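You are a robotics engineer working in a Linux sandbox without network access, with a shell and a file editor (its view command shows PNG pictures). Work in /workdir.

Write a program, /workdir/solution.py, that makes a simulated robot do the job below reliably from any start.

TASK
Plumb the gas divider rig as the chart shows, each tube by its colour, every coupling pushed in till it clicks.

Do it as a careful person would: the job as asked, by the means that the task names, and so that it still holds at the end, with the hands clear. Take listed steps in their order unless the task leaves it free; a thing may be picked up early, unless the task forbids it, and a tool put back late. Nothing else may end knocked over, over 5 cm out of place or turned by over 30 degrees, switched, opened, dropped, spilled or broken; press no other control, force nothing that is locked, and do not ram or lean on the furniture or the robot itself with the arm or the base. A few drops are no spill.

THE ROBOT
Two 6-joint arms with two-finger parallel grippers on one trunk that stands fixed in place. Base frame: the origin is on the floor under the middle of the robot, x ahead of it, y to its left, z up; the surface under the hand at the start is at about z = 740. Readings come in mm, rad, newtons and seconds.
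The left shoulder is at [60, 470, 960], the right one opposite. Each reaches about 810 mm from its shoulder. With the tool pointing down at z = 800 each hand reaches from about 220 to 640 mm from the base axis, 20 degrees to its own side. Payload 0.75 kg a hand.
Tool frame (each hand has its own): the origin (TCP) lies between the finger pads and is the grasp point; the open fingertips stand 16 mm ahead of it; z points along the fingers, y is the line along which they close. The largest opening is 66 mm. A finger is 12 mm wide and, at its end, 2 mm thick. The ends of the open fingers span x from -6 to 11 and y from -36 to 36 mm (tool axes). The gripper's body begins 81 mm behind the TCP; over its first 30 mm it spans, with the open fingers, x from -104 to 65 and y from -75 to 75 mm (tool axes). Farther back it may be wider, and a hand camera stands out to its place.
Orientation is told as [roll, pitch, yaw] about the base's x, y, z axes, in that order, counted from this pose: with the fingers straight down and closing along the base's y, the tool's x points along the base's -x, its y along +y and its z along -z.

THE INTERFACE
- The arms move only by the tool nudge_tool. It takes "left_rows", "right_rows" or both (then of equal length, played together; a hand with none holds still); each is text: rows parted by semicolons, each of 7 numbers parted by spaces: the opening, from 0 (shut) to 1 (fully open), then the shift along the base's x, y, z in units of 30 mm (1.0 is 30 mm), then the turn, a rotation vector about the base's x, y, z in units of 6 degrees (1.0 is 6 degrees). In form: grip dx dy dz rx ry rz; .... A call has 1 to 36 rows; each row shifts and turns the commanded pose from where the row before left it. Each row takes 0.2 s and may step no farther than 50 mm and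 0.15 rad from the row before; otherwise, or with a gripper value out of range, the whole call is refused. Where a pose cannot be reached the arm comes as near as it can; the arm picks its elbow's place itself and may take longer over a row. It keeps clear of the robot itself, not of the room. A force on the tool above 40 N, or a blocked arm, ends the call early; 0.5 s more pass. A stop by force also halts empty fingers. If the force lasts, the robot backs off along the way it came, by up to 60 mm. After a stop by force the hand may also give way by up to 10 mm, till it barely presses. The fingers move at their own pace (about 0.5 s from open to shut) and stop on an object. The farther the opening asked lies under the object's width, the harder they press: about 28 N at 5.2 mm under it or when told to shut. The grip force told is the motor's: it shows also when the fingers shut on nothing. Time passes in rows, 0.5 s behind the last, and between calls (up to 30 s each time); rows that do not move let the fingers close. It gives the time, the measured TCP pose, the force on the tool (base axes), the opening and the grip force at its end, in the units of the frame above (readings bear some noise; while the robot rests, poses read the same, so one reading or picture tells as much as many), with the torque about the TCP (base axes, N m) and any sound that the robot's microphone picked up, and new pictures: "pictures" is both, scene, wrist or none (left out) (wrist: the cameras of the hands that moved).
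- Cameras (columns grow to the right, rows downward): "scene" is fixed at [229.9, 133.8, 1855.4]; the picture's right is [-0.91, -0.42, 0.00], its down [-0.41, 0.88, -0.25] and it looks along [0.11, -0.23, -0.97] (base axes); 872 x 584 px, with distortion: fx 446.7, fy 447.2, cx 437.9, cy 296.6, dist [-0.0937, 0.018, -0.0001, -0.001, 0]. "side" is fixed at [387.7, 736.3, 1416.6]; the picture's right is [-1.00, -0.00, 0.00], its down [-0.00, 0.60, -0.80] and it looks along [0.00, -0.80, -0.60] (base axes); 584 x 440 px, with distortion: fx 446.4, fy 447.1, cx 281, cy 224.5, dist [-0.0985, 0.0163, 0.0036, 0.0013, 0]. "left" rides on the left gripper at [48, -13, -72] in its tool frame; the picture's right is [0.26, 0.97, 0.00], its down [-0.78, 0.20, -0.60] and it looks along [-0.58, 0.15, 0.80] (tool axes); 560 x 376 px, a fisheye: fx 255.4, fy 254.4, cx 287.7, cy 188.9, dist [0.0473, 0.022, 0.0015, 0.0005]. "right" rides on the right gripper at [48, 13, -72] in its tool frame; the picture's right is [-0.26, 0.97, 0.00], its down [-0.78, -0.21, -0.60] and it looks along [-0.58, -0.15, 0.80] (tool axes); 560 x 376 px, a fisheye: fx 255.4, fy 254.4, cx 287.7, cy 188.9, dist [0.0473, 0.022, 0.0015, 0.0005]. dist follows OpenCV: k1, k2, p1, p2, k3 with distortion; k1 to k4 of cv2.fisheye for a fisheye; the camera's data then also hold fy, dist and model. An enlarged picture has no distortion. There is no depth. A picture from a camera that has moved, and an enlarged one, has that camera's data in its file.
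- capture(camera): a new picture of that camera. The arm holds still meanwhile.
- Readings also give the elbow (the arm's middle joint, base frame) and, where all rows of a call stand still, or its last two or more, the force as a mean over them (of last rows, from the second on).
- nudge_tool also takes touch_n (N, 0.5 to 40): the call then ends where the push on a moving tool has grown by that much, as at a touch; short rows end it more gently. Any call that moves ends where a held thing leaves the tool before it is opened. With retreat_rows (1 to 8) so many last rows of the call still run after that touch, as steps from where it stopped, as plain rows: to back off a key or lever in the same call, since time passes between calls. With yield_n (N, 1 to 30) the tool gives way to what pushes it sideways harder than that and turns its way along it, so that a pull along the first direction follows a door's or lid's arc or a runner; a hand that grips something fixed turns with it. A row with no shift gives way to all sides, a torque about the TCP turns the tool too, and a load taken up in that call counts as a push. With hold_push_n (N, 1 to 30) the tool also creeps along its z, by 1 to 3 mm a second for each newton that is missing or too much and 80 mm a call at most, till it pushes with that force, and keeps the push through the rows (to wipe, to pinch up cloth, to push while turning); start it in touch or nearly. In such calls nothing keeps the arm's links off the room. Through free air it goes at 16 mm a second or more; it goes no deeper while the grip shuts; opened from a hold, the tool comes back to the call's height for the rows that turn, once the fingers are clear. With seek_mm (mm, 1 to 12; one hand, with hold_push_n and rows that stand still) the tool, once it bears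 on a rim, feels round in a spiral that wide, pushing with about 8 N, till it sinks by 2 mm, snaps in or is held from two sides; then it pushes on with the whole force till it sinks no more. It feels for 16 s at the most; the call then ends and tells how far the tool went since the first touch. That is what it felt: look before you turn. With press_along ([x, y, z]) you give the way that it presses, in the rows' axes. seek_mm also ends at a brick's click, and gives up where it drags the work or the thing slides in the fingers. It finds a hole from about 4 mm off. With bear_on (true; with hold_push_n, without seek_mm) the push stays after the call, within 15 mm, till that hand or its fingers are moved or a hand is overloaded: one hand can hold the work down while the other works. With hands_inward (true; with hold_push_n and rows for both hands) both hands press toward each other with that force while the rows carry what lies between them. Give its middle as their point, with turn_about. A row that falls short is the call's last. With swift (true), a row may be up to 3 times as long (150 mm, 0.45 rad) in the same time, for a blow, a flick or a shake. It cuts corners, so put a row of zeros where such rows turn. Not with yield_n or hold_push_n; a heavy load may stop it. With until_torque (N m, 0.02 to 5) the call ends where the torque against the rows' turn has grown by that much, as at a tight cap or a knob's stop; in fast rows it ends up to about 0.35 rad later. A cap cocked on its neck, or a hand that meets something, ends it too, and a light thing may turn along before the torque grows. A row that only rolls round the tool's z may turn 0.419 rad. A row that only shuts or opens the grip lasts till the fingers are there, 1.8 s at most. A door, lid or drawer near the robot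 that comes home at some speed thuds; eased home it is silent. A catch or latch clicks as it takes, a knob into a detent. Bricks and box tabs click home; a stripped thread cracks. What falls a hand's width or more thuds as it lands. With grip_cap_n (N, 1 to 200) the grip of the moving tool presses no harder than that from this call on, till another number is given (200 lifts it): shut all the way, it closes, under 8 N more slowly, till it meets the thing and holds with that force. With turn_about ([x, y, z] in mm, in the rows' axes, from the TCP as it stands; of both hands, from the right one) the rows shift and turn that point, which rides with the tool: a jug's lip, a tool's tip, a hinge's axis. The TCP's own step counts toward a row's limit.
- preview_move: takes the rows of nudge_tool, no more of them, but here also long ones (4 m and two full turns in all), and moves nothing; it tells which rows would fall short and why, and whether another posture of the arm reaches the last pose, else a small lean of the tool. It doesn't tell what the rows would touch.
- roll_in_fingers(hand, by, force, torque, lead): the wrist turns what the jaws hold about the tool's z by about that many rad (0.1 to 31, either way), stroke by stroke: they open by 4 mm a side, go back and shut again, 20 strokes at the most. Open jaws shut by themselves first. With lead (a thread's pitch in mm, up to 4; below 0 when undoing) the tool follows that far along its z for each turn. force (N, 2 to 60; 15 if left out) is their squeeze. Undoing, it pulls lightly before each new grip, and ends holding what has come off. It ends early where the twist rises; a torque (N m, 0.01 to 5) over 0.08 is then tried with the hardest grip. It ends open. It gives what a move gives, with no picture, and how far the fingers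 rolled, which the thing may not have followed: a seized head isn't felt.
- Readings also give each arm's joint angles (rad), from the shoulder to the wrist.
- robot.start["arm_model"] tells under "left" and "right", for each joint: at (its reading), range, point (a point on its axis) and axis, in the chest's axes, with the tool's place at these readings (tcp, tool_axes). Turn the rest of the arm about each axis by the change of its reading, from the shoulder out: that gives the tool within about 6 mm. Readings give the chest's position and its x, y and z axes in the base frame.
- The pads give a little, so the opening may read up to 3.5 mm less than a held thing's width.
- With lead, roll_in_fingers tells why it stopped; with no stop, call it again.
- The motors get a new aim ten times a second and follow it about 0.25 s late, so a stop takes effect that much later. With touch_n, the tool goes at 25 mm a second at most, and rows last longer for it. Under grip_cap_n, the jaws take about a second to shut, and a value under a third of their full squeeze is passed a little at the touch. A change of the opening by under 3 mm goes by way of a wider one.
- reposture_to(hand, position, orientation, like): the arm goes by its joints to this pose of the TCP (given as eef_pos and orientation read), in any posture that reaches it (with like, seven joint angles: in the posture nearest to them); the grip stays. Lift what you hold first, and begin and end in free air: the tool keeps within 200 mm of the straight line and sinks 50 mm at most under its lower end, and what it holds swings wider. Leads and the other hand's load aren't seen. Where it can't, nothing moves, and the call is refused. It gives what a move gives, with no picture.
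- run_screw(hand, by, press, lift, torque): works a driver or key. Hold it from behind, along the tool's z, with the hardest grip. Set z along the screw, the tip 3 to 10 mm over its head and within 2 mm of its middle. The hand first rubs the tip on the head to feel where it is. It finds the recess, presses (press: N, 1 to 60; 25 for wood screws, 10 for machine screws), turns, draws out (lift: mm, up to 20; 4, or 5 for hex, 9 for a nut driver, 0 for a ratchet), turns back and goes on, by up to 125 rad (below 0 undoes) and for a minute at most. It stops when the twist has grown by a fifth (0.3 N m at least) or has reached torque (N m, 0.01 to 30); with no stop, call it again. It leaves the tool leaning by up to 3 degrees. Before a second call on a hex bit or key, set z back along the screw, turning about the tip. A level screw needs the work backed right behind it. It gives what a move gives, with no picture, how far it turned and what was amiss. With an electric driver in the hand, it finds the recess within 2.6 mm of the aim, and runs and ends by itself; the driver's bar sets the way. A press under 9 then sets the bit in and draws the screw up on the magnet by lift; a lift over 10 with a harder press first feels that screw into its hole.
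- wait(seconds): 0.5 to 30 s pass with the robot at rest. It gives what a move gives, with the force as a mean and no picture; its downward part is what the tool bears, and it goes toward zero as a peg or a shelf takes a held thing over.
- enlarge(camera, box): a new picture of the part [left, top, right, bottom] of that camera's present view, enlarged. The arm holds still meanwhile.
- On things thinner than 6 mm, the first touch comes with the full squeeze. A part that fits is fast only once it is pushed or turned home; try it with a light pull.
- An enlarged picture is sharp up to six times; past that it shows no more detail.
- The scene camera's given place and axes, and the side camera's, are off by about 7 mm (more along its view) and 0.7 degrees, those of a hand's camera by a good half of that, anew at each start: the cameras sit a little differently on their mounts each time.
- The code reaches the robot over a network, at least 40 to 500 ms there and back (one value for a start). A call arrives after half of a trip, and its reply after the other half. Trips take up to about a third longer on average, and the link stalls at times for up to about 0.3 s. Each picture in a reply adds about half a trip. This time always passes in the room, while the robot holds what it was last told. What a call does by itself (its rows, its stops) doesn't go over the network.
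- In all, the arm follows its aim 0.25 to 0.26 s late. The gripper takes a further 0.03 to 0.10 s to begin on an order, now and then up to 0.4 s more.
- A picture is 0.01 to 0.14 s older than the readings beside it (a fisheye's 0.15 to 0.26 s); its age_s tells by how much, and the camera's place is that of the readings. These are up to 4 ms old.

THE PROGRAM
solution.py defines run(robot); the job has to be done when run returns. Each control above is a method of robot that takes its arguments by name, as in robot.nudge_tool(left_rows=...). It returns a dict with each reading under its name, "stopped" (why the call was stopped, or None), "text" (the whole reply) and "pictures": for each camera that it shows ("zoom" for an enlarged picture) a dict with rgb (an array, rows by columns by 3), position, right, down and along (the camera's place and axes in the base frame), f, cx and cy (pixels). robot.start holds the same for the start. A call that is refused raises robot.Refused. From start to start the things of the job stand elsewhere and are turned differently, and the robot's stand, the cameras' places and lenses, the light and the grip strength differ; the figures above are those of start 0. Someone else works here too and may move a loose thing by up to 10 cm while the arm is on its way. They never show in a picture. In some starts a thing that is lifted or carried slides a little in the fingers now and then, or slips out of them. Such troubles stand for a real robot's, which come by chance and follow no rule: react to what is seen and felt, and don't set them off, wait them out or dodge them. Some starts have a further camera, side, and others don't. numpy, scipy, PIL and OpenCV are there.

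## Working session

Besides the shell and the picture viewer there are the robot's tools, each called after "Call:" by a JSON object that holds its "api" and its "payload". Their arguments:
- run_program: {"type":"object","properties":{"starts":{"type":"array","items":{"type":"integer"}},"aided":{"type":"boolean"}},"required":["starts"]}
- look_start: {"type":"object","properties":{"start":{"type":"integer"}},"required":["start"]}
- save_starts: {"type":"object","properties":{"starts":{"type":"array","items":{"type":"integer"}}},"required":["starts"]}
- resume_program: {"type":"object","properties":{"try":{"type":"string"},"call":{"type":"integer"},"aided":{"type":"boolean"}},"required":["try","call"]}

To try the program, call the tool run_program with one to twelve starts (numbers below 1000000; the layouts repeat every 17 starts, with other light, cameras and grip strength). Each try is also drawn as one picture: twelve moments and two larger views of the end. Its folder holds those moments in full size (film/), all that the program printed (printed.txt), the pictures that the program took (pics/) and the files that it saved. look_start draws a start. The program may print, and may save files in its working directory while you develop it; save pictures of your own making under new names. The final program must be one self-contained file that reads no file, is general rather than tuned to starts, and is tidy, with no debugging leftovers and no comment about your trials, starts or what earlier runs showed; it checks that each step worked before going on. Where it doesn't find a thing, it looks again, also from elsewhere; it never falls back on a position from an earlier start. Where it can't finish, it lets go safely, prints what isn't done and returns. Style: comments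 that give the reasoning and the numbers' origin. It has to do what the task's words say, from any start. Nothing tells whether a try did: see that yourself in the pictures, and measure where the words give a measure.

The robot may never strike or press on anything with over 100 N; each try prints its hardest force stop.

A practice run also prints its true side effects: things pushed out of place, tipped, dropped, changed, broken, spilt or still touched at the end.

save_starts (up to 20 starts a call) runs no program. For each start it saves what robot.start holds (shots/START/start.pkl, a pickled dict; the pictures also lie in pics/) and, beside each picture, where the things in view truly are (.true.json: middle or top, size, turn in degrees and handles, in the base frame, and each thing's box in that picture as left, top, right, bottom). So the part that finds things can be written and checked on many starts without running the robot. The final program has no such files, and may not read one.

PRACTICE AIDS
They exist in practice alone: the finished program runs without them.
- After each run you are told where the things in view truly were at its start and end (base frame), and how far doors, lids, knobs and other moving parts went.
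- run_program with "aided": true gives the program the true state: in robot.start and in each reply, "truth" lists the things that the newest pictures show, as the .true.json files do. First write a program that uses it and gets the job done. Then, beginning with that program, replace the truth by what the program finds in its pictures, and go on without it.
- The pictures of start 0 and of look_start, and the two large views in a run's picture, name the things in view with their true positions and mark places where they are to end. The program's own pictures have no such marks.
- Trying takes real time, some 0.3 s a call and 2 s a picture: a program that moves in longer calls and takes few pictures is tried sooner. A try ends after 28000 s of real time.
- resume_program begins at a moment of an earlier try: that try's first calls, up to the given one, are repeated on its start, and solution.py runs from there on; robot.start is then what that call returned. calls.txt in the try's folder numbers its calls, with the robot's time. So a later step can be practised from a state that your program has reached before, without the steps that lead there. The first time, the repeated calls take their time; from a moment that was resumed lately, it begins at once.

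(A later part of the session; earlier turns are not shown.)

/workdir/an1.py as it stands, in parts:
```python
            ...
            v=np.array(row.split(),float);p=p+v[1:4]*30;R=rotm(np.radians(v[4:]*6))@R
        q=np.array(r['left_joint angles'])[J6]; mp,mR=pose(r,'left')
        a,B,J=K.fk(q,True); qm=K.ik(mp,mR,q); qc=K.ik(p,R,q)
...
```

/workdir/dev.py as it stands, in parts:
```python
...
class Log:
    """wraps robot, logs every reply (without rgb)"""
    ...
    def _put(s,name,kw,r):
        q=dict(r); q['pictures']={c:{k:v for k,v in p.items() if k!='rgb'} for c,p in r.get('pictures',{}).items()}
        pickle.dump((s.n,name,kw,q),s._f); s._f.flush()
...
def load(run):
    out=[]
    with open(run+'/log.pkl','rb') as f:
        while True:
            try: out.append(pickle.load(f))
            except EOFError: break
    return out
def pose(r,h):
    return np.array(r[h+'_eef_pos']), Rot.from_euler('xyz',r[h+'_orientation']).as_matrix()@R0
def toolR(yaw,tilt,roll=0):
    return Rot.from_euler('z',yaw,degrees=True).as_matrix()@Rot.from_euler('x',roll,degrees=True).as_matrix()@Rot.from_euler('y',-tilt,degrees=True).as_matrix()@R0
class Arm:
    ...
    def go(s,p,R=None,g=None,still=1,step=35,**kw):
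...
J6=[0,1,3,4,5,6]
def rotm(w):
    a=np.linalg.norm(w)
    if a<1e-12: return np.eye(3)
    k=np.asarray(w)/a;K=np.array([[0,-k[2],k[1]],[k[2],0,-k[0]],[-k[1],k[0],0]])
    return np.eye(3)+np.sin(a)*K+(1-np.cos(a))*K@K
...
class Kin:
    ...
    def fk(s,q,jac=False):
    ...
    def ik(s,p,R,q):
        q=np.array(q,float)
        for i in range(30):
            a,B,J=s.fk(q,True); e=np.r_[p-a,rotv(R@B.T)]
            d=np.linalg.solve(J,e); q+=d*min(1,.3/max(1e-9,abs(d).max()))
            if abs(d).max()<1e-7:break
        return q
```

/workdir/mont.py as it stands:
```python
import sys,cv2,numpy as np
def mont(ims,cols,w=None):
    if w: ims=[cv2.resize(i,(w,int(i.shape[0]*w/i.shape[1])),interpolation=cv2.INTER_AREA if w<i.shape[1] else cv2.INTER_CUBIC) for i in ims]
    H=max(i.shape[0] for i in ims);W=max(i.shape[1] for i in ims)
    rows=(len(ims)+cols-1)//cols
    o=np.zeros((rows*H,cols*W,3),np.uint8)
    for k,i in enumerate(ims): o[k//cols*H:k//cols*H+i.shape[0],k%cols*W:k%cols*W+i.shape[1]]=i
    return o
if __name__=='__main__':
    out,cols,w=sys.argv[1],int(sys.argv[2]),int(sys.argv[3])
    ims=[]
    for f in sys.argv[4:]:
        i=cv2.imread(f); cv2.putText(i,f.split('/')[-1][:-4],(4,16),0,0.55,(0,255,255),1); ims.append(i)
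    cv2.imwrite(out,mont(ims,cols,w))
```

View /workdir/v/a.png

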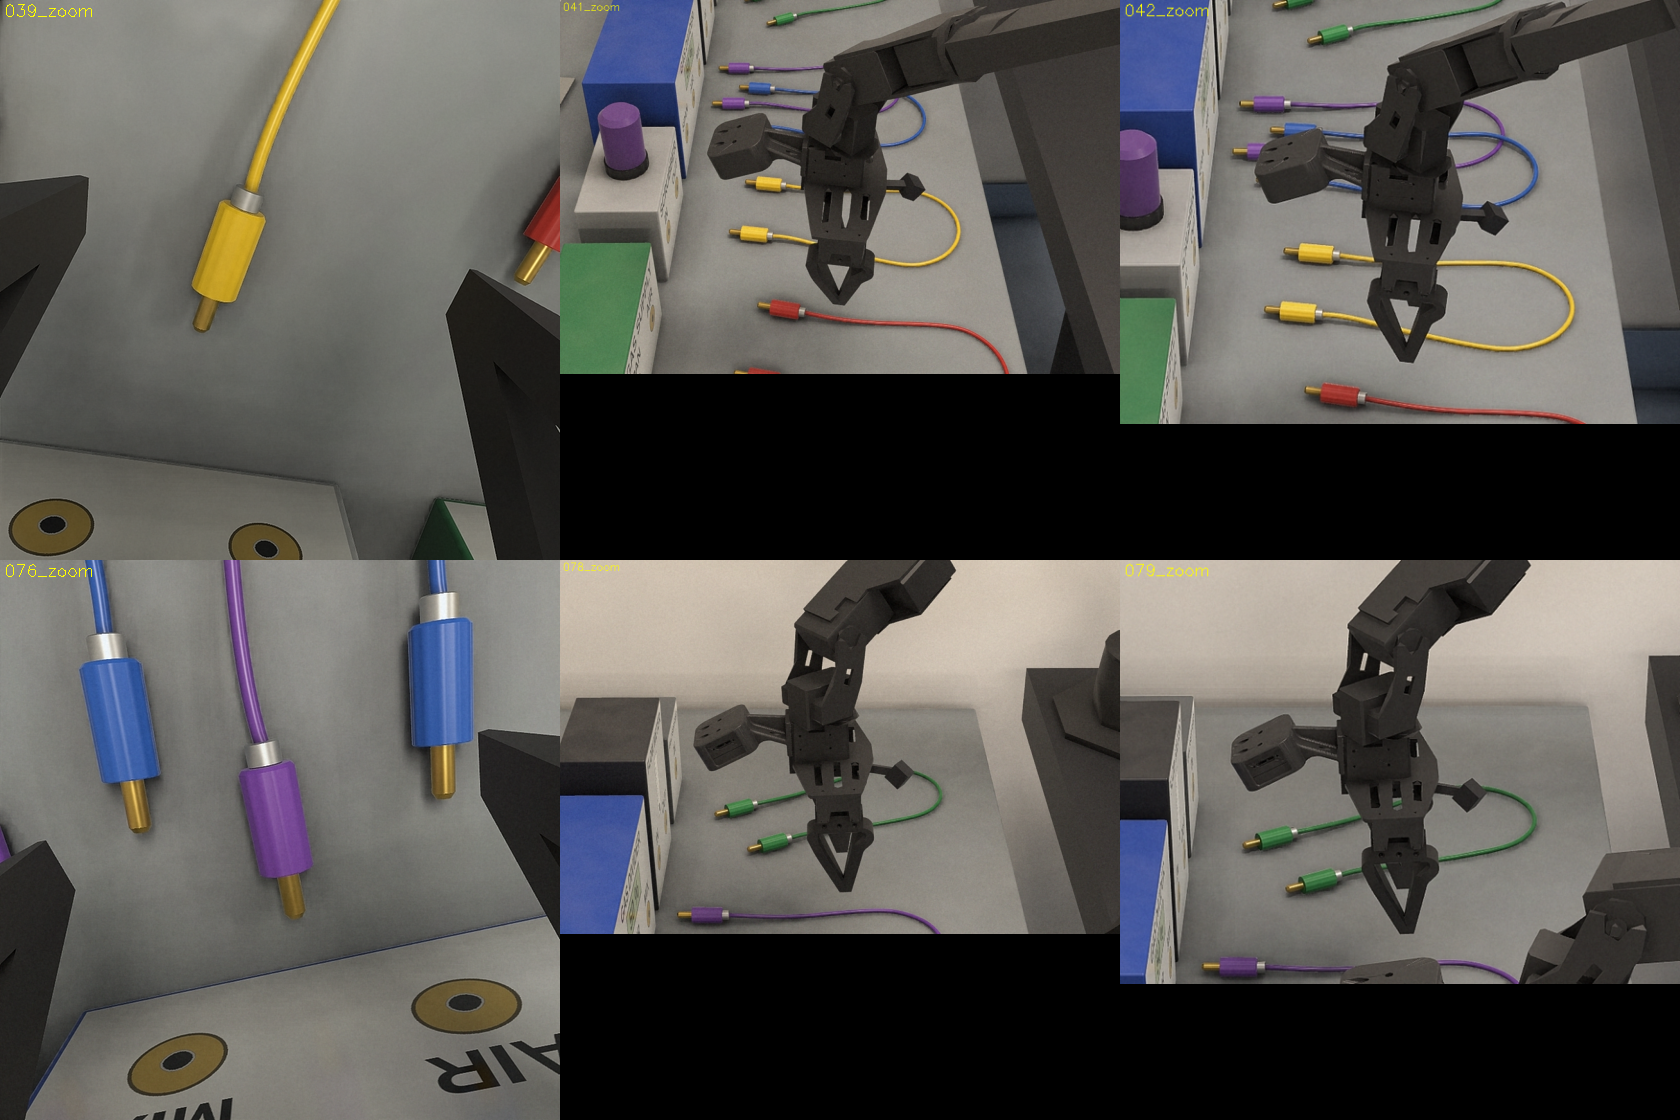

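```bash
cd /workdir; cat > vis.py <<'E'
import numpy as np, cv2, json, glob, os
from dev import *
class View:
    def __init__(s,pic):
        s.rgb=np.asarray(pic['rgb']); s.p=np.array(pic['position'],float)
        s.R=Rot.from_matrix(np.array([pic['right'],pic['down'],pic['along']],float).T).as_matrix()
        s.f=np.array([pic['f'],pic.get('fy',pic['f'])]); s.c=np.array([pic['cx'],pic['cy']]); s.model=pic.get('model'); s.k=np.array(pic.get('dist',[]),float)
    def pix(s,X):
        X=np.asarray(X,float)
        if s.model=='fisheye':
            r=np.hypot(X[...,0],X[...,1])+1e-12; t=np.arctan2(r,X[...,2]); t2=t*t;k=s.k
            m=X[...,:2]*(t*(1+t2*(k[0]+t2*(k[1]+t2*(k[2]+t2*k[3]))))/r)[...,None]
        else:
            m=X[...,:2]/X[...,2:]
            if s.model=='radial':
                k=s.k;x,y=m[...,0],m[...,1];r2=x*x+y*y;g=1+r2*(k[0]+r2*(k[1]+r2*k[4]))
                m=np.stack([x*g+2*k[2]*x*y+k[3]*(r2+2*x*x),y*g+k[2]*(r2+2*y*y)+2*k[3]*x*y],-1)
        return m*s.f+s.c
    def ray(s,uv):
        uv=np.asarray(uv,float); m=(uv-s.c)/s.f
        if s.model=='fisheye':
            r=np.linalg.norm(m,axis=-1)+1e-12; T=np.linspace(0,1.6,800);t2=T*T;k=s.k
            t=np.interp(r,T*(1+t2*(k[0]+t2*(k[1]+t2*(k[2]+t2*k[3])))),T)
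            return np.concatenate([m*(np.sin(t)/r)[...,None],np.cos(t)[...,None]],-1)
        if s.model=='radial':
            m=cv2.undistortPoints(m.reshape(-1,1,2),np.eye(3),s.k).reshape(m.shape)
        d=np.concatenate([m,np.ones(m.shape[:-1]+(1,))],-1); return d/np.linalg.norm(d,axis=-1,keepdims=True)
    def project(s,X): return s.pix((np.asarray(X,float)-s.p)@s.R)
    def onz(s,uv,z):
        d=s.ray(uv)@s.R.T; return s.p+d*((z-s.p[2])/d[...,2:])
def loadpic(f):
    d=json.load(open(f[:-4]+'.json')); d['rgb']=cv2.imread(f)[:,:,::-1].copy(); return d
def balance(rgb):
    f=rgb.astype(np.float32); s=f[::3,::3].reshape(-1,3); v=s.max(1)
    s=s[v>.5*np.percentile(v,80)]
    g=np.median(s/s.mean(1,keepdims=True),0)
    return f/g.astype(np.float32)
def hsv(rgb):
    return cv2.cvtColor(cv2.GaussianBlur(balance(rgb),(0,0),.6),cv2.COLOR_RGB2HSV)
HUE={'red':0,'yellow':46,'green':135,'blue':215,'purple':275}
def cmask(H,c,w=18,smin=.35):
    return ((abs((H[...,0]-HUE[c]+180)%360-180)<w)&(H[...,1]>smin)&(H[...,1]*H[...,2]>14)).astype(np.uint8)
def ports(v):
    H=hsv(v.rgb); m=cmask(H,'yellow',20,.3)
    cs,hi=cv2.findContours(m,cv2.RETR_CCOMP,cv2.CHAIN_APPROX_NONE); out=[]
    for i,c in enumerate(cs):
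        if hi[0,i,3]>=0 or len(c)<14: continue
        e=cv2.fitEllipse(c); A=np.pi*e[1][0]*e[1][1]/4
        if abs(cv2.contourArea(c)/A-1)>.06 or e[1][0]<.35*e[1][1]: continue
        x,y=np.round(e[0]).astype(int)
        if not(3<x<m.shape[1]-3 and 3<y<m.shape[0]-3): continue
        f=np.zeros_like(m);cv2.drawContours(f,[c],0,1,-1)
        if H[y,x,2]>.7*np.median(H[...,2][(f&m)>0]): continue
        a=np.radians(e[2]);Q=(c[:,0]-e[0])@np.array([[np.cos(a),-np.sin(a)],[np.sin(a),np.cos(a)]])/(np.array(e[1])/2)
        if np.std(np.linalg.norm(Q,axis=1))*e[1][0]/2>.45: continue
        out.append(e)
    return out
def bodies(v):
    H=hsv(v.rgb);out=[]
    for c in HUE:
        m=cmask(H,c,10 if c in('blue','yellow') else 20,.45); dt=cv2.distanceTransform(m,cv2.DIST_L2,5)
        pk=(dt==cv2.dilate(dt,np.ones((15,15))))&(dt>3)
        used=np.zeros_like(m)
        for y,x in zip(*np.nonzero(pk)):
            if used[y,x]:continue
            X=v.onz([x,y],747);d=np.linalg.norm(X-v.p);r=7*v.f[0]/d
            if not(.75<dt[y,x]/r<1.5) or (X-v.p)@v.R[:,2]<0:continue
            k=int(dt[y,x]*.65);o=cv2.morphologyEx(m,cv2.MORPH_OPEN,cv2.getStructuringElement(2,(2*k+1,2*k+1)))
            n,l,st,ce=cv2.connectedComponentsWithStats(o);j=l[y,x];used|=(l==j).astype(np.uint8)
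            if j==0 or st[j,4]>12*dt[y,x]**2 or st[j,0]<2 or st[j,1]<2 or st[j,0]+st[j,2]>m.shape[1]-2:continue
            out.append((c,ce[j]))
    return out
E
cat > an2.py <<'E'
from vis import *
from mont import mont
ims=[]
for f in sorted(glob.glob('runs/005_start15/pics/*_[lr][ei]*.png'))[2::6]:
    v=View(loadpic(f));im=v.rgb[:,:,::-1].copy()
    for e in ports(v): cv2.ellipse(im,e,(255,0,255),1)
    for c,p in bodies(v): cv2.circle(im,tuple(np.round(p).astype(int)),3,(255,255,255),-1)
    for t in load('runs/005_start15')[0][3]['truth']:
        if 'coupling' in t['name']: cv2.drawMarker(im,tuple(np.round(v.project(t['centre'])).astype(int)),(0,0,0),0,8)
    ims.append(im)
cv2.imwrite('v/a.png',mont(ims[:6],3))
E
python3 an2.py
```

```text
(no output)
```

View /workdir/v/a.png

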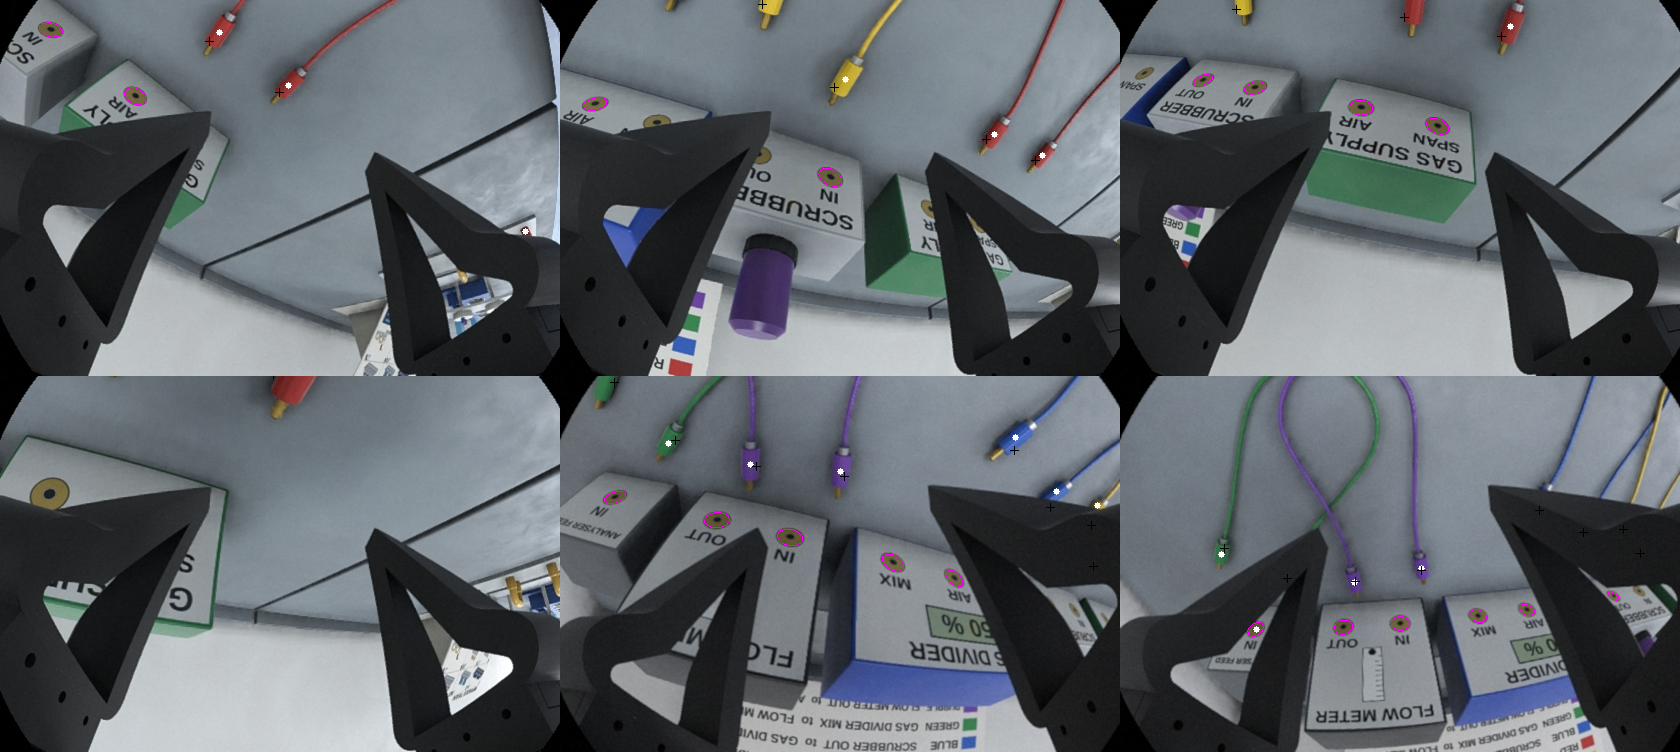

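```bash
cd /workdir; cat > an3.py <<'E'
from vis import *
import sys
from scipy.optimize import least_squares
np.set_printoptions(suppress=True,linewidth=200,precision=1)
def views(run):
    lg=load(run);fs=sorted(glob.glob(run+'/pics/*.png'));out=[]
    pics=[(f,json.load(open(f[:-4]+'.json'))) for f in fs];k=0
    for n,name,kw,r in lg:
        for c,p in r['pictures'].items():
            for i,(f,j) in enumerate(pics):
                if f.endswith(c+'.png') and np.allclose(j['position'],p['position'],atol=.01) and abs(j['f']-p['f'])<.01:
                    out.append((n,c,kw,r,f));pics.pop(i);break
    return lg,out
if __name__=='__main__':
  run=sys.argv[1];lg,vs=views(run);st=lg[0][3]
  T={}
  for l in lg:
    for t in l[3].get('truth',[]):
        if 'coupling' in t['name']:
            a=np.radians(t['yaw']+90);T[(t['name'].split()[0],tuple(t['centre']))]=np.array(t['centre'])-4*np.array([np.cos(a),np.sin(a),0])
  K={h:Kin(st,h) for h in('left','right')}
  V=[];P=[]
  for n,c,kw,r,f in vs:
    if c not in K:continue
    v=View(loadpic(f));v.h=c;v.tp,v.tR=pose(r,c);v.q=K[c].ik(v.tp,v.tR,np.array(r[c+'_joint angles'])[J6]);v.J=K[c].fk(v.q,True)[2];v.n=n
    v.o=[]
    for col,uv in bodies(v):
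        X=v.onz(uv,747);k=min((k for k in T if k[0]==col),key=lambda k:np.linalg.norm(T[k]-X))
        if np.linalg.norm(T[k]-X)<35:v.o.append((T[k],uv))
    v.e=[np.array(e[0]) for e in ports(v)]
    P+=[v.onz(e,780) for e in v.e];V.append(v)
  P=np.array(P);P=P[(abs(P[:,0]-570)<90)&(abs(P[:,1])<600)]
  from scipy.cluster.hierarchy import fclusterdata
  lab=fclusterdata(P*[.3,1,0],10,'maxclust',method='average');C=np.array(sorted([np.median(P[lab==l],0) for l in set(lab)],key=lambda p:-p[1]))
  for v in V:
    v.po=[]
    for e in v.e:
        d=np.linalg.norm(v.project(C)-e,axis=1)
        if d.min()<20:v.po.append((d.argmin(),e))
  def cam(v,x,mode):
    a=x[30+12*(v.h=='right'):][:12];e=v.J@(a[:6]/57.3);i=V.index(v)
    if mode: e=e+x[54+6*i:][:6]*[1,1,1,1/57.3,1/57.3,1/57.3]
    Q=rotm(e[3:]);return v.tp+e[:3]+Q@(v.p-v.tp+v.tR@a[6:9]),Q@v.R@rotm(a[9:]/57.3),e
  def res(x,mode,pri=True):
    C=x[:30].reshape(-1,3);r=[]
    for v in V:
        p,R,_=cam(v,x,mode);X=[o[0] for o in v.o]+[C[o[0]] for o in v.po]
        if X:r.append(((v.pix((np.array(X)-p)@R)-np.array([o[1] for o in v.o+v.po]))/np.array([.9]*len(v.o)+[.3]*len(v.po))[:,None]).ravel())
    if pri: r+=[x[30:54]/np.tile([3]*6+[3]*3+[.4]*3,2),x[54:]/np.tile([4]*3+[1.5]*3,(len(x)-54)//6)]
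    return np.concatenate(r)
  s=least_squares(res,np.r_[C.ravel(),np.zeros(24)],args=(0,),loss='soft_l1',max_nfev=25)
  print('joint offsets only: med res',np.median(abs(res(s.x,0,False))));print(s.x[:30].reshape(-1,3).T);print(s.x[30:].reshape(2,12))
  s=least_squares(res,np.r_[s.x,np.zeros(6*len(V))],args=(1,),loss='soft_l1',max_nfev=12)
  print('free: med res',np.median(abs(res(s.x,1,False))));C=s.x[:30].reshape(-1,3);print(C.T,np.linalg.norm(np.diff(C,axis=0),axis=1));print(s.x[30:54].reshape(2,12))
  for i,v in enumerate(V):
    if len(v.o)+len(v.po)>=7:
        e=cam(v,s.x,1)[2];print(v.n,v.h,np.degrees(v.q).round(),len(v.o),len(v.po),'tot',e[:3],np.degrees(e[3:]),'own',s.x[54+6*i:][:6])
E
time python3 an3.py runs/005_start15;  python3 an3.py runs/005_start9
```

```text
joint offsets only: med res 0.8155371656444762
[[ 511.8  511.8  512.   512.2  512.5  512.1  512.   511.9  511.4  511.4]
 [ 330.9  257.1  147.7   81.9  -12.   -80.2 -148.1 -242.  -308.1 -420. ]
 [ 779.4  779.2  779.2  778.9  778.5  778.6  778.5  778.1  778.3  778.2]]
[[ 1.3 -0.2  0.4 -1.7 -1.4  2.  -1.8  0.6 -0.4 -0.1 -0.1 -0.1]
 [-0.5 -0.2  0.6  1.4 -0.7  0.3 -4.6 -0.6  1.5  0.1  0.2  0.4]]
free: med res 0.4460780722500285
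[[ 511.3  511.6  511.9  512.2  512.3  512.   512.1  511.8  511.4  511.1]
 [ 331.2  257.5  148.    82.2  -12.1  -80.3 -148.2 -242.2 -308.2 -420.1]
 [ 779.2  779.3  779.   778.8  778.6  778.8  778.5  778.4  778.5  778.2]] [ 73.6 109.5  65.8  94.3  68.2  67.9  93.9  66.  111.9]
[[ 1.3 -0.3  0.5 -1.6 -1.3  2.  -2.   0.7 -0.3  0.1 -0.  -0.1]
 [-0.4 -0.2  0.6  1.3 -0.7  0.4 -4.8 -0.5  1.4  0.2  0.1  0.4]]
0 right [40.  7. 86.  0. 88. 40.] 8 3 tot [-1.   1.2 -1.7] [ 1.4  0.5 -0.8] own [ 0.   0.   0.   0.2 -0.1  0.1]
0 left [53. 21. 66. -0. 94. 53.] 8 3 tot [-2.2 -5.1 -0. ] [-0.  -2.3  1. ] own [ 0.1  0.   0.1 -0.1 -0.3  0.2]
7 left [43. 24. 99. -8. 46. 23.] 5 3 tot [-2.5 -7.2  1.4] [-0.3 -1.6 -0.4] own [ 0.2  0.1  0.  -0.  -0.  -0. ]
9 left [ 63.  46.  67. -10.  73.  83.] 4 3 tot [-4.3 -6.5  0.9] [-0.6 -2.  -0.3] own [-0.1 -0.  -0.1 -0.   0.1 -0.1]
12 left [52. 41. 67. -9. 66. 51.] 5 3 tot [-3.7 -7.2  1.5] [-0.4 -2.  -0. ] own [ 0.2  0.5 -0.  -0.  -0.1  0. ]
14 left [ 69.  38.  60. -17.  73.  83.] 7 7 tot [-5.8 -7.   2.4] [-1.1 -2.1  0. ] own [ 0.3 -0.1 -0.1  0.1 -0.3  0. ]
15 left [ 63.  45.  55. -28.  69.  54.] 4 6 tot [-6.1 -9.1  3.6] [-1.  -2.  -0.2] own [ 0.   0.1  0.1  0.2 -0.2  0.2]
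16 left [ 57.  28.  79. -10.  67.  46.] 6 4 tot [-3.7 -6.6  1.6] [-0.7 -2.2 -0. ] own [ 0.1 -0.   0.1 -0.1 -0.3 -0. ]
18 left [ 49.  20. 108.  -5.  45.  19.] 5 5 tot [-2.7 -6.2  0.8] [-0.4 -1.5 -0.5] own [ 0.1 -0.4 -0.1 -0.1  0.  -0.2]
20 left [ 56.  24. 104. -34.  31.  61.] 5 4 tot [-7.2 -9.7  2.6] [-1.1 -1.  -1.2] own [-0.2 -0.2  0.2  0.2 -0.2 -0.1]
21 left [ 64.  29.  74. -11.  77.  52.] 6 7 tot [-3.6 -6.2  1. ] [-0.9 -2.2  0. ] own [ 0.2 -0.3 -0.1 -0.2 -0.1 -0. ]
26 left [ 58.  34.  89. -14.  54.  46.] 4 4 tot [-4.2 -7.3  1.4] [-0.8 -1.6 -0.7] own [-0.1 -0.1 -0.  -0.   0.1 -0.2]
27 left [42. 46. 65. 10. 82. 39.] 5 3 tot [-3.7 -5.6 -1.5] [ 0.3 -0.2  1.3] own [-1.  -0.3 -0.2 -0.7  1.7  1.1]
29 left [ 44.  22. 101.  -5.  55.  44.] 5 2 tot [-1.7 -5.8  0.6] [-0.1 -1.9 -0.4] own [ 0.  -0.1  0.1 -0.1 -0.1 -0.1]
33 right [ 38.  19. 100.  -8.  54.   9.] 6 5 tot [-1.1 -0.3 -1.9] [ 1.2  0.5 -1.5] own [ 0.1  0.1 -0.3  0.   0.  -0.1]
34 right [ 32.  10. 125.  -7.  37.   4.] 5 4 tot [-1.7 -0.6 -1.1] [ 1.2  0.3 -1.7] own [-0.1  0.  -0.   0.1  0.1  0.1]
38 right [40. 18. 95. -5. 51. 48.] 4 4 tot [-0.6 -0.6 -1.1] [ 1.2  0.4 -1.2] own [-0.  -0.   0.3 -0.1 -0.2  0.1]
39 right [ 39.   3. 120.   2.  52.  21.] 3 6 tot [-1.2  0.1 -1.2] [ 1.2  0.3 -1.5] own [ 0.1  0.  -0.   0.1 -0.1  0.1]
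40 right [54. 53. 33. -8. 92. 51.] 6 2 tot [ 0.4  0.4 -1.6] [ 0.9  0.9 -0.7] own [ 0.  -0.2 -0.  -0.2  0.1 -0. ]
43 right [52. 44. 56. -4. 73. 53.] 6 2 tot [ 0.   0.  -1.2] [ 1.   0.9 -1. ] own [ 0.  -0.1  0.  -0.1  0.   0.1]
44 right [ 21.  -1. 126.  11.  36.  -2.] 7 2 tot [-0.4 -0.8 -0.7] [ 1.3 -0.  -1.8] own [ 0.1 -0.   0.1  0.2 -0.2 -0.1]
45 right [ 48.  15. 104. -32.  41.  48.] 3 7 tot [-1.6 -1.8 -2.3] [ 1.2  0.8 -1. ] own [-0.1 -0.1  0.3 -0.1 -0.   0. ]
46 right [ 51.  28.  90. -13.  35.  29.] 4 4 tot [ 0.1 -1.9 -1. ] [ 1.1  0.8 -1.2] own [ 0.  -0.2  0.2 -0.1 -0.   0.1]
48 right [ 57.  12. 121. -37.  38.  65.] 7 4 tot [-2.1 -2.2 -2.6] [ 1.   0.9 -1.4] own [-0.   0.2  0.  -0.  -0.  -0. ]
49 right [ 69.  28.  82. -33.  76.  96.] 3 7 tot [-1.1 -1.5 -3.8] [ 0.7  1.1 -0.7] own [-0.  -0.   0.  -0.2  0.   0.1]
51 right [ 59.  11. 110. -18.  43.  39.] 5 7 tot [-1.4 -1.2 -1.7] [ 1.1  0.9 -1.2] own [-0.3  0.1  0.2 -0.  -0.1  0.1]
54 right [ 60.  32.  72. -23.  75.  79.] 4 5 tot [-0.9 -0.7 -2.9] [ 0.9  1.  -0.7] own [-0.  -0.1  0.  -0.2  0.   0.1]
57 right [41. 22. 98. -2. 58. 42.] 5 3 tot [-0.9 -0.2 -1.4] [ 1.1  0.5 -1.6] own [ 0.2  0.  -0.1  0.  -0.  -0.1]
real	0m23.727s
user	0m24.060s
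sys	0m0.809s
Traceback (most recent call last):
  File "/workdir/an3.py", line 30, in <module>
    v.e=[np.array(e[0]) for e in ports(v)]
                                 ~~~~~^^^
  File "/workdir/vis.py", line 49, in ports
    if abs(cv2.contourArea(c)/A-1)>.06 or e[1][0]<.35*e[1][1]: continue
           ~~~~~~~~~~~~~~~~~~^~
ZeroDivisionError: float division by zero
```

```bash
cd /workdir; sed -i 's|A=np.pi\*e\[1\]\[0\]\*e\[1\]\[1\]/4|A=np.pi*e[1][0]*e[1][1]/4+1e-6|' vis.py; python3 an3.py runs/005_start9 | awk 'NR<=12 || NR%3==0'
cat > solution.py <<'E'
import sys; sys.path.insert(0,'/workdir')
from dev import *
def run(robot):
    sys.stdout=open('dbg.txt','w')
    robot=Log(robot)
    A={h:Arm(robot,h) for h in('left','right')}
    for h,sg in(('left',1),('right',-1)): A[h].go([330,sg*400,980],toolR(0,10))
    for h,sg,y0 in(('left',1,0),('right',-1,-100)):
        a=A[h]
        for x,y,z,yaw,t in[(330,330,960,0,0),(390,280,850,-25,15),(330,180,950,-30,10),(380,130,850,25,35),(300,50,980,0,10),(380,10,870,-20,25)]:
            a.go([x,y*sg+y0,z],toolR(yaw*sg,t),still=3,pictures='wrist')
        a.go([330,sg*400,980],toolR(0,10))
    sys.stdout.flush()
E
```

```text
joint offsets only: med res 1.0422967043694027
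[[ 562.1  562.   561.1  561.7  560.5  562.8  561.5  605.6  580.6  622.8]
 [ 282.2  208.1   32.4  -62.  -130.7 -198.3 -292.1 -394.  -484.3 -555.9]
 [ 779.2  778.9  778.6  777.8  778.4  777.2  777.5  759.2  768.5  746.2]]
[[ 1.2  0.1  0.  -2.7 -0.  -4.2 -0.5 -0.7  1.   0.4  0.1  0.1]
 [-0.7 -0.3  0.5  3.3 -1.1 -3.7 -1.8 -4.3 14.2 -0.5  0.7  0.3]]
free: med res 0.5437456796853724
[[ 561.9  561.8  560.9  561.3  561.   562.1  561.5  605.1  580.3  622.8]
 [ 282.5  208.2   32.1  -62.3 -130.4 -198.4 -292.4 -393.8 -484.3 -555.7]
 [ 779.   778.8  778.8  778.2  778.2  777.5  777.3  758.9  768.2  746.2]] [ 74.3 176.1  94.5  68.1  68.   94.  111.8  94.3  86. ]
[[ 1.2 -0.   0.2 -2.7 -0.2 -4.2 -0.5 -0.3  0.9  0.4  0.3  0. ]
 [-0.7 -0.6  0.7  3.3 -1.  -3.5 -2.  -4.1 13.9 -0.3  0.8  0.3]]
7 left [ 68.  58.  35. -36. 100.  92.] 5 3 tot [-3.  -4.3  5.1] [ 3.1 -0.5 -4.7] own [-0.3 -0.1  0.2  0.1  0.2  0. ]
12 left [ 40.  12. 106. -14.  46.  52.] 3 5 tot [-1.2 -2.8  0.8] [ 3.4 -1.8 -6.5] own [ 0.   0.1  0.1  0.1 -0.1  0. ]
21 left [59. 32. 70. -9. 86. 86.] 5 2 tot [-0.5 -1.1  0.9] [ 1.6 -1.5 -6. ] own [-0.1 -0.   0.2 -0.1 -0.1 -0.1]
41 right [ 54.  29.  84. -12.  61.  52.] 4 4 tot [-3.7  1.3 -0.4] [1.5 2.  1.9] own [-0.  -0.3 -0.  -0.2 -0.   0.3]
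46 right [ 37.  12. 119.   4.  41.   1.] 5 6 tot [-2.   2.5  1.7] [2.2 0.2 0.6] own [-0.5  0.2  0.2 -0.  -0.2  0. ]
51 right [ 58.   8. 126. -50.  20.  81.] 7 5 tot [-2.4 -3.4 -1. ] [0.1 0.8 0.8] own [-0.5  0.3  0.2 -0.1 -0.3  0.4]
57 right [38. 26. 98.  0. 58. 38.] 5 4 tot [-2.5  4.1  1.1] [2.2 1.1 1. ] own [-0.   0.5 -0.1 -0.6 -0.   0.1]
```

Call:
{"api": "run_program", "payload": {"starts": [8,10,3,4], "aided": true}}

```text
start 8: the program ran to its end; ended at 39 s after 16 calls; force stops 0; side effects: none; picture: runs/006_start8/film.png
truly, at the start (base frame, mm): yellow tube middle [384.0, -30.0, 743.0]; yellow coupling middle [524.0, -18.0, 747.0], turned -102.0 degrees; yellow coupling middle [507.0, -97.0, 747.0], turned -102.0 degrees; red tube middle [373.0, 275.0, 743.0]; red coupling middle [510.0, 245.0, 747.0], turned -119.0 degrees; red coupling middle [471.0, 175.0, 747.0], turned -119.0 degrees; blue tube middle [300.0, -168.0, 743.0]; blue coupling middle [428.0, -111.0, 747.0], turned -83.0 degrees; blue coupling middle [438.0, -191.0, 747.0], turned -83.0 degrees; green tube middle [270.0, -430.0, 743.0]; green coupling middle [409.0, -411.0, 747.0], turned -99.0 degrees; green coupling middle [396.0, -490.0, 747.0], turned -99.0 degrees; purple tube middle [403.0, -314.0, 743.0]; purple coupling middle [538.0, -278.0, 747.0], turned -92.0 degrees; purple coupling middle [536.0, -358.0, 747.0], turned -92.0 degrees
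truly, at the end (base frame, mm): yellow tube middle [384.0, -30.0, 743.0]; yellow coupling middle [524.0, -18.0, 747.0], turned -102.0 degrees; yellow coupling middle [507.0, -97.0, 747.0], turned -102.0 degrees; red tube middle [373.0, 275.0, 743.0]; red coupling middle [510.0, 245.0, 747.0], turned -119.0 degrees; red coupling middle [471.0, 175.0, 747.0], turned -119.0 degrees; blue tube middle [300.0, -168.0, 743.0]; blue coupling middle [428.0, -111.0, 747.0], turned -83.0 degrees; blue coupling middle [438.0, -191.0, 747.0], turned -83.0 degrees; green tube middle [270.0, -430.0, 743.0]; green coupling middle [409.0, -411.0, 747.0], turned -99.0 degrees; green coupling middle [396.0, -490.0, 747.0], turned -99.0 degrees; purple tube middle [403.0, -314.0, 743.0]; purple coupling middle [538.0, -278.0, 747.0], turned -92.0 degrees; purple coupling middle [536.0, -358.0, 747.0], turned -92.0 degrees; bridge tube middle [358.0, 780.0, 773.0], turned -90.0 degrees

start 10: the program ran to its end; ended at 43 s after 16 calls; force stops 0; side effects: none; picture: runs/006_start10/film.png
truly, at the start (base frame, mm): yellow tube middle [342.0, 145.0, 744.0]; yellow coupling middle [481.0, 141.0, 747.0], turned -106.0 degrees; yellow coupling middle [457.0, 64.0, 747.0], turned -109.0 degrees; red tube middle [384.0, 262.0, 744.0]; red coupling middle [496.0, 345.0, 747.0], turned -70.0 degrees; red coupling middle [523.0, 270.0, 747.0], turned -70.0 degrees; blue tube middle [371.0, 32.0, 743.0]; blue coupling middle [516.0, 8.0, 747.0], turned -130.0 degrees; blue coupling middle [465.0, -53.0, 747.0], turned -130.0 degrees; green tube middle [294.0, -255.0, 744.0]; green coupling middle [433.0, -212.0, 747.0], turned -86.0 degrees; green coupling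 middle [423.0, -310.0, 747.0], turned -97.0 degrees; purple tube middle [401.0, -286.0, 743.0]; purple coupling middle [530.0, -233.0, 747.0], turned -83.0 degrees; purple coupling middle [538.0, -312.0, 747.0], turned -84.0 degrees
truly, at the end (base frame, mm): yellow tube middle [342.0, 145.0, 744.0]; yellow coupling middle [481.0, 141.0, 747.0], turned -106.0 degrees; yellow coupling middle [457.0, 64.0, 747.0], turned -109.0 degrees; red tube middle [384.0, 262.0, 744.0]; red coupling middle [496.0, 345.0, 747.0], turned -70.0 degrees; red coupling middle [523.0, 270.0, 747.0], turned -70.0 degrees; blue tube middle [371.0, 32.0, 743.0]; blue coupling middle [516.0, 8.0, 747.0], turned -130.0 degrees; blue coupling middle [465.0, -53.0, 747.0], turned -130.0 degrees; green tube middle [294.0, -255.0, 744.0]; green coupling middle [433.0, -212.0, 747.0], turned -86.0 degrees; green coupling middle [423.0, -310.0, 747.0], turned -97.0 degrees; purple tube middle [401.0, -286.0, 743.0]; purple coupling middle [530.0, -233.0, 747.0], turned -83.0 degrees; purple coupling middle [538.0, -312.0, 747.0], turned -84.0 degrees

start 3: the program ran to its end; ended at 41 s after 16 calls; force stops 0; side effects: none; picture: runs/006_start3/film.png
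truly, at the start (base frame, mm): yellow tube middle [355.0, -82.0, 743.0]; yellow coupling middle [459.0, 11.0, 747.0], turned -65.0 degrees; yellow coupling middle [493.0, -61.0, 747.0], turned -65.0 degrees; red tube middle [361.0, 257.0, 743.0]; red coupling middle [497.0, 225.0, 747.0], turned -120.0 degrees; red coupling middle [457.0, 156.0, 747.0], turned -120.0 degrees; blue tube middle [306.0, -228.0, 743.0]; blue coupling middle [419.0, -146.0, 747.0], turned -70.0 degrees; blue coupling middle [445.0, -222.0, 747.0], turned -72.0 degrees; green tube middle [346.0, -469.0, 743.0]; green coupling middle [482.0, -500.0, 747.0], turned -120.0 degrees; green coupling middle [442.0, -570.0, 747.0], turned -120.0 degrees; purple tube middle [291.0, -335.0, 744.0]; purple coupling middle [414.0, -268.0, 747.0], turned -76.0 degrees; purple coupling middle [430.0, -347.0, 747.0], turned -80.0 degrees
truly, at the end (base frame, mm): yellow tube middle [355.0, -82.0, 743.0]; yellow coupling middle [459.0, 11.0, 747.0], turned -65.0 degrees; yellow coupling middle [493.0, -61.0, 747.0], turned -65.0 degrees; red tube middle [361.0, 257.0, 743.0]; red coupling middle [497.0, 225.0, 747.0], turned -120.0 degrees; red coupling middle [457.0, 156.0, 747.0], turned -120.0 degrees; blue tube middle [306.0, -228.0, 743.0]; blue coupling middle [419.0, -146.0, 747.0], turned -70.0 degrees; blue coupling middle [445.0, -222.0, 747.0], turned -72.0 degrees; green tube middle [346.0, -469.0, 743.0]; green coupling middle [482.0, -500.0, 747.0], turned -120.0 degrees; green coupling middle [442.0, -570.0, 747.0], turned -120.0 degrees; purple tube middle [291.0, -335.0, 744.0]; purple coupling middle [414.0, -268.0, 747.0], turned -76.0 degrees; purple coupling middle [430.0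, -347.0, 747.0], turned -80.0 degrees

start 4: the program ran to its end; ended at 42 s after 16 calls; force stops 0; side effects: none; picture: runs/006_start4/film.png
truly, at the start (base frame, mm): yellow tube middle [274.0, 126.0, 743.0]; yellow coupling middle [394.0, 197.0, 747.0], turned -76.0 degrees; yellow coupling middle [413.0, 120.0, 747.0], turned -76.0 degrees; red tube middle [324.0, 291.0, 743.0]; red coupling middle [435.0, 376.0, 747.0], turned -69.0 degrees; red coupling middle [464.0, 301.0, 747.0], turned -69.0 degrees; blue tube middle [289.0, 82.0, 744.0]; blue coupling middle [433.0, 48.0, 747.0], turned -122.0 degrees; blue coupling middle [375.0, -16.0, 747.0], turned -112.0 degrees; green tube middle [302.0, -274.0, 743.0]; green coupling middle [442.0, -287.0, 747.0], turned -112.0 degrees; green coupling middle [411.0, -361.0, 747.0], turned -112.0 degrees; purple tube middle [358.0, -129.0, 743.0]; purple coupling middle [492.0, -166.0, 747.0], turned -122.0 degrees; purple coupling middle [450.0, -234.0, 747.0], turned -122.0 degrees
truly, at the end (base frame, mm): yellow tube middle [274.0, 126.0, 743.0]; yellow coupling middle [394.0, 197.0, 747.0], turned -76.0 degrees; yellow coupling middle [413.0, 120.0, 747.0], turned -76.0 degrees; red tube middle [324.0, 291.0, 743.0]; red coupling middle [435.0, 376.0, 747.0], turned -69.0 degrees; red coupling middle [464.0, 301.0, 747.0], turned -69.0 degrees; blue tube middle [289.0, 82.0, 744.0]; blue coupling middle [433.0, 48.0, 747.0], turned -122.0 degrees; blue coupling middle [375.0, -16.0, 747.0], turned -112.0 degrees; green tube middle [302.0, -274.0, 743.0]; green coupling middle [442.0, -287.0, 747.0], turned -112.0 degrees; green coupling middle [411.0, -361.0, 747.0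], turned -112.0 degrees; purple tube middle [358.0, -129.0, 743.0]; purple coupling middle [492.0, -166.0, 747.0], turned -122.0 degrees; purple coupling middle [450.0, -234.0, 747.0], turned -122.0 degrees
```

```bash
cd /workdir; cat > an1.py <<'E'
from dev import *
import sys
np.set_printoptions(suppress=True,linewidth=200,precision=0)
lg=load(sys.argv[1]);h=sys.argv[2];st=lg[0][3];K=Kin(st,h);p,R=pose(st,h);ql=K.at
for n,name,kw,r in lg[1:]:
    if name=='nudge_tool' and h+'_rows' in kw:
        for row in kw[h+'_rows'].split(';'):
            v=np.array(row.split(),float);p=p+v[1:4]*30;R=rotm(np.radians(v[4:]*6))@R
        q=np.array(r[h+'_joint angles'])[J6]; mp,mR=pose(r,h)
        a,B,J=K.fk(q,True); qm=K.ik(mp,mR,q); qc=K.ik(p,R,q)
        tau=J.T@np.r_[np.array(r.get(h+'_mean force',r[h+'_ft_force']))/1000,r[h+'_moment']]
        print(n,'q',np.degrees(qm),'dq',(qm-ql)*1000,'c-m',(qc-qm)*1000,'tau',np.array2string(tau,precision=1));ql=qm
E
python3 an1.py runs/005_start9 left
```

```text
1 q [ 14. -15. 122.  -2.  64.  15.] dq [-701. -806. 1248.  -28. -617. -692.] c-m [ 16.   1.  11. -24. -19.  26.] tau [ 0.5 -0.1 -4.5  0.2 -2.5  0. ]
5 q [ 50.   7. 132. -67.  19.  75.] dq [  624.   386.   181. -1136.  -787.  1045.] c-m [ 16.  44. -23. -62.  14.  79.] tau [-0.9 -0.3  2.9  0.4  1.3  0.1]
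6 q [ 32.   6. 133. -14.  31.  74.] dq [-319.  -18.   14.  921.  202.   -9.] c-m [ -6.  12.  -7.   3. -16.  -2.] tau [ 0.5  1.7 -0.6  0.1 -1.2 -0. ]
7 q [ 68.  58.  35. -36. 100.  92.] dq [  621.   910. -1703.  -395.  1201.   308.] c-m [ -3.  28. -46.   6.  17.  -4.] tau [-3.1  1.7  4.3  0.3  4.6  0. ]
8 q [ 63.  48.  62. -28.  64.  78.] dq [ -85. -165.  463.  140. -629. -242.] c-m [ -7. -19. -34.   9.  14. -11.] tau [ 2.6 -0.  -5.4 -0.3 -4.7 -0. ]
9 q [ 49.  18. 118. -39.  38.  71.] dq [-239. -534.  985. -182. -438. -117.] c-m [  4.   4. -28.   2.  16.   2.] tau [ 1.4  1.  -3.7 -0.2 -2.2  0.1]
10 q [ 30.  11. 134. -43.  23.  96.] dq [-323. -119.  274.  -74. -269.  432.] c-m [  1.  16. -14. -20.  -7.  32.] tau [ 0.9  0.8 -3.5 -0.2 -1.6  0.1]
11 q [ 69.  40.  80. -28.  47.  52.] dq [ 674.  510. -952.  267.  425. -767.] c-m [  5.  46. -69.   4.  37.  -5.] tau [-1.5  0.8  4.6  0.3  2.9 -0. ]
12 q [ 40.  12. 106. -14.  46.  52.] dq [-509. -497.  460.  243.  -26.    4.] c-m [ -8.   1. -18.  -1.   5.  -2.] tau [ 0.8  0.9 -3.9 -0.1 -2.7  0. ]
13 q [ 61.  54.  44. -33.  69.  75.] dq [  364.   745. -1081.  -337.   405.   393.] c-m [ -1.  43. -82.   9.  40. -21.] tau [-2.8  1.8  5.   0.4  4.6  0.1]
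14 q [ 32.  12. 121. -11.  35.  10.] dq [ -504.  -747.  1348.   394.  -600. -1126.] c-m [ 10.   5. -11. -46. -12.  48.] tau [ 0.8  0.6 -4.2 -0.1 -2.3 -0.1]
15 q [ 49.  12. 113. -51.  40. 103.] dq [ 297.    9. -139. -702.  100. 1625.] c-m [  3.  30. -28.  11.  10.   4.] tau [-1.5  0.2  4.   0.5  2.  -0.1]
16 q [ 70.  41.  82. -43.  64. 110.] dq [ 368.  506. -549.  132.  402.  115.] c-m [ -5.  30. -49.  21.  15. -13.] tau [-2.2  0.5  4.2  0.6  2.8 -0.1]
17 q [ 29.   2. 129. -17.  43.  68.] dq [-723. -686.  825.  456. -365. -736.] c-m [  0.  19. -17.   2.  -5.  12.] tau [ 0.8  0.3 -3.9 -0.1 -2.5  0. ]
18 q [ 48.   7. 114. -10.  57.  73.] dq [ 344.   86. -269.  120.  243.   84.] c-m [ -0.  38. -23.   8.  -2.   6.] tau [-0.6  0.8  4.3 -0.   2.1 -0.1]
19 q [ 71.  39.  82. -41.  63. 119.] dq [ 404.  562. -545. -535.  118.  811.] c-m [ -4.  28. -41.  16.   8.  -6.] tau [-2.   0.4  3.8  0.6  2.6  0. ]
20 q [ 59.  13. 104. -17.  56.  50.] dq [ -222.  -450.   370.   414.  -123. -1200.] c-m [-4. -6. -8. -6.  4.  7.] tau [ 1.2  0.5 -4.4 -0.1 -3.3 -0. ]
21 q [59. 32. 70. -9. 86. 86.] dq [  15.  332. -590.  138.  526.  627.] c-m [ -8.  24. -24.  15.  11.   0.] tau [-0.5  1.5  5.2  0.1  3.3 -0. ]
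22 q [53. 25. 94.  2. 52. 44.] dq [-105. -118.  417.  189. -599. -741.] c-m [ -1. -13. -11.  -9.   3.   8.] tau [ 0.1  0.4 -4.8  0.  -3.1  0. ]
23 q [ 53.  30.  96. -49.  45.  88.] dq [ -12.   76.   34. -881. -115.  763.] c-m [ -6.  36. -27.   1.  17.   3.] tau [ 0.4 -2.5 -1.9 -0.4 -0.2  0. ]
24 q [ 69.  40.  69. -18.  65.  64.] dq [ 285.  174. -464.  532.  339. -405.] c-m [  3.  31. -40.   0.  21.   3.] tau [-1.4  1.6  5.3  0.2  3.8 -0. ]
25 q [ 44.   5. 111. -11.  53.  15.] dq [-432. -598.  738.  122. -211. -866.] c-m [  9.  -6.   5. -28. -14.  35.] tau [ 0.8  0.5 -4.2 -0.1 -2.5 -0. ]
26 q [ 49.  13. 104. -34.  50.  79.] dq [  82.  137. -137. -395.  -51. 1121.] c-m [  3.  23. -15.  -6.   8.  15.] tau [-1.7  0.4  4.3  0.6  2.4  0.1]
27 q [ 41.  68.  19.  11. 104.  45.] dq [ -146.   960. -1483.   785.   946.  -596.] c-m [-14.  53.  -9.  31.  34. -60.] tau [ 1.8 -5.1 -0.8  0.   2.6  0.6]
29 q [ 39.  21. 102.  -2.  54.  41.] dq [ -25. -819. 1463. -230. -866.  -70.] c-m [-13.  57. -90.  41.  67. -44.] tau [ 0.4  0.4 -4.3  0.2 -2.7 -0. ]
32 q [ 14. -19. 123.  -3.  62.  15.] dq [-439. -706.  367.   -6.  139. -445.] c-m [ 22.  66. -15.  -5.  16.  17.] tau [ 0.8 -0.2 -4.3  0.3 -3.   0. ]
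```

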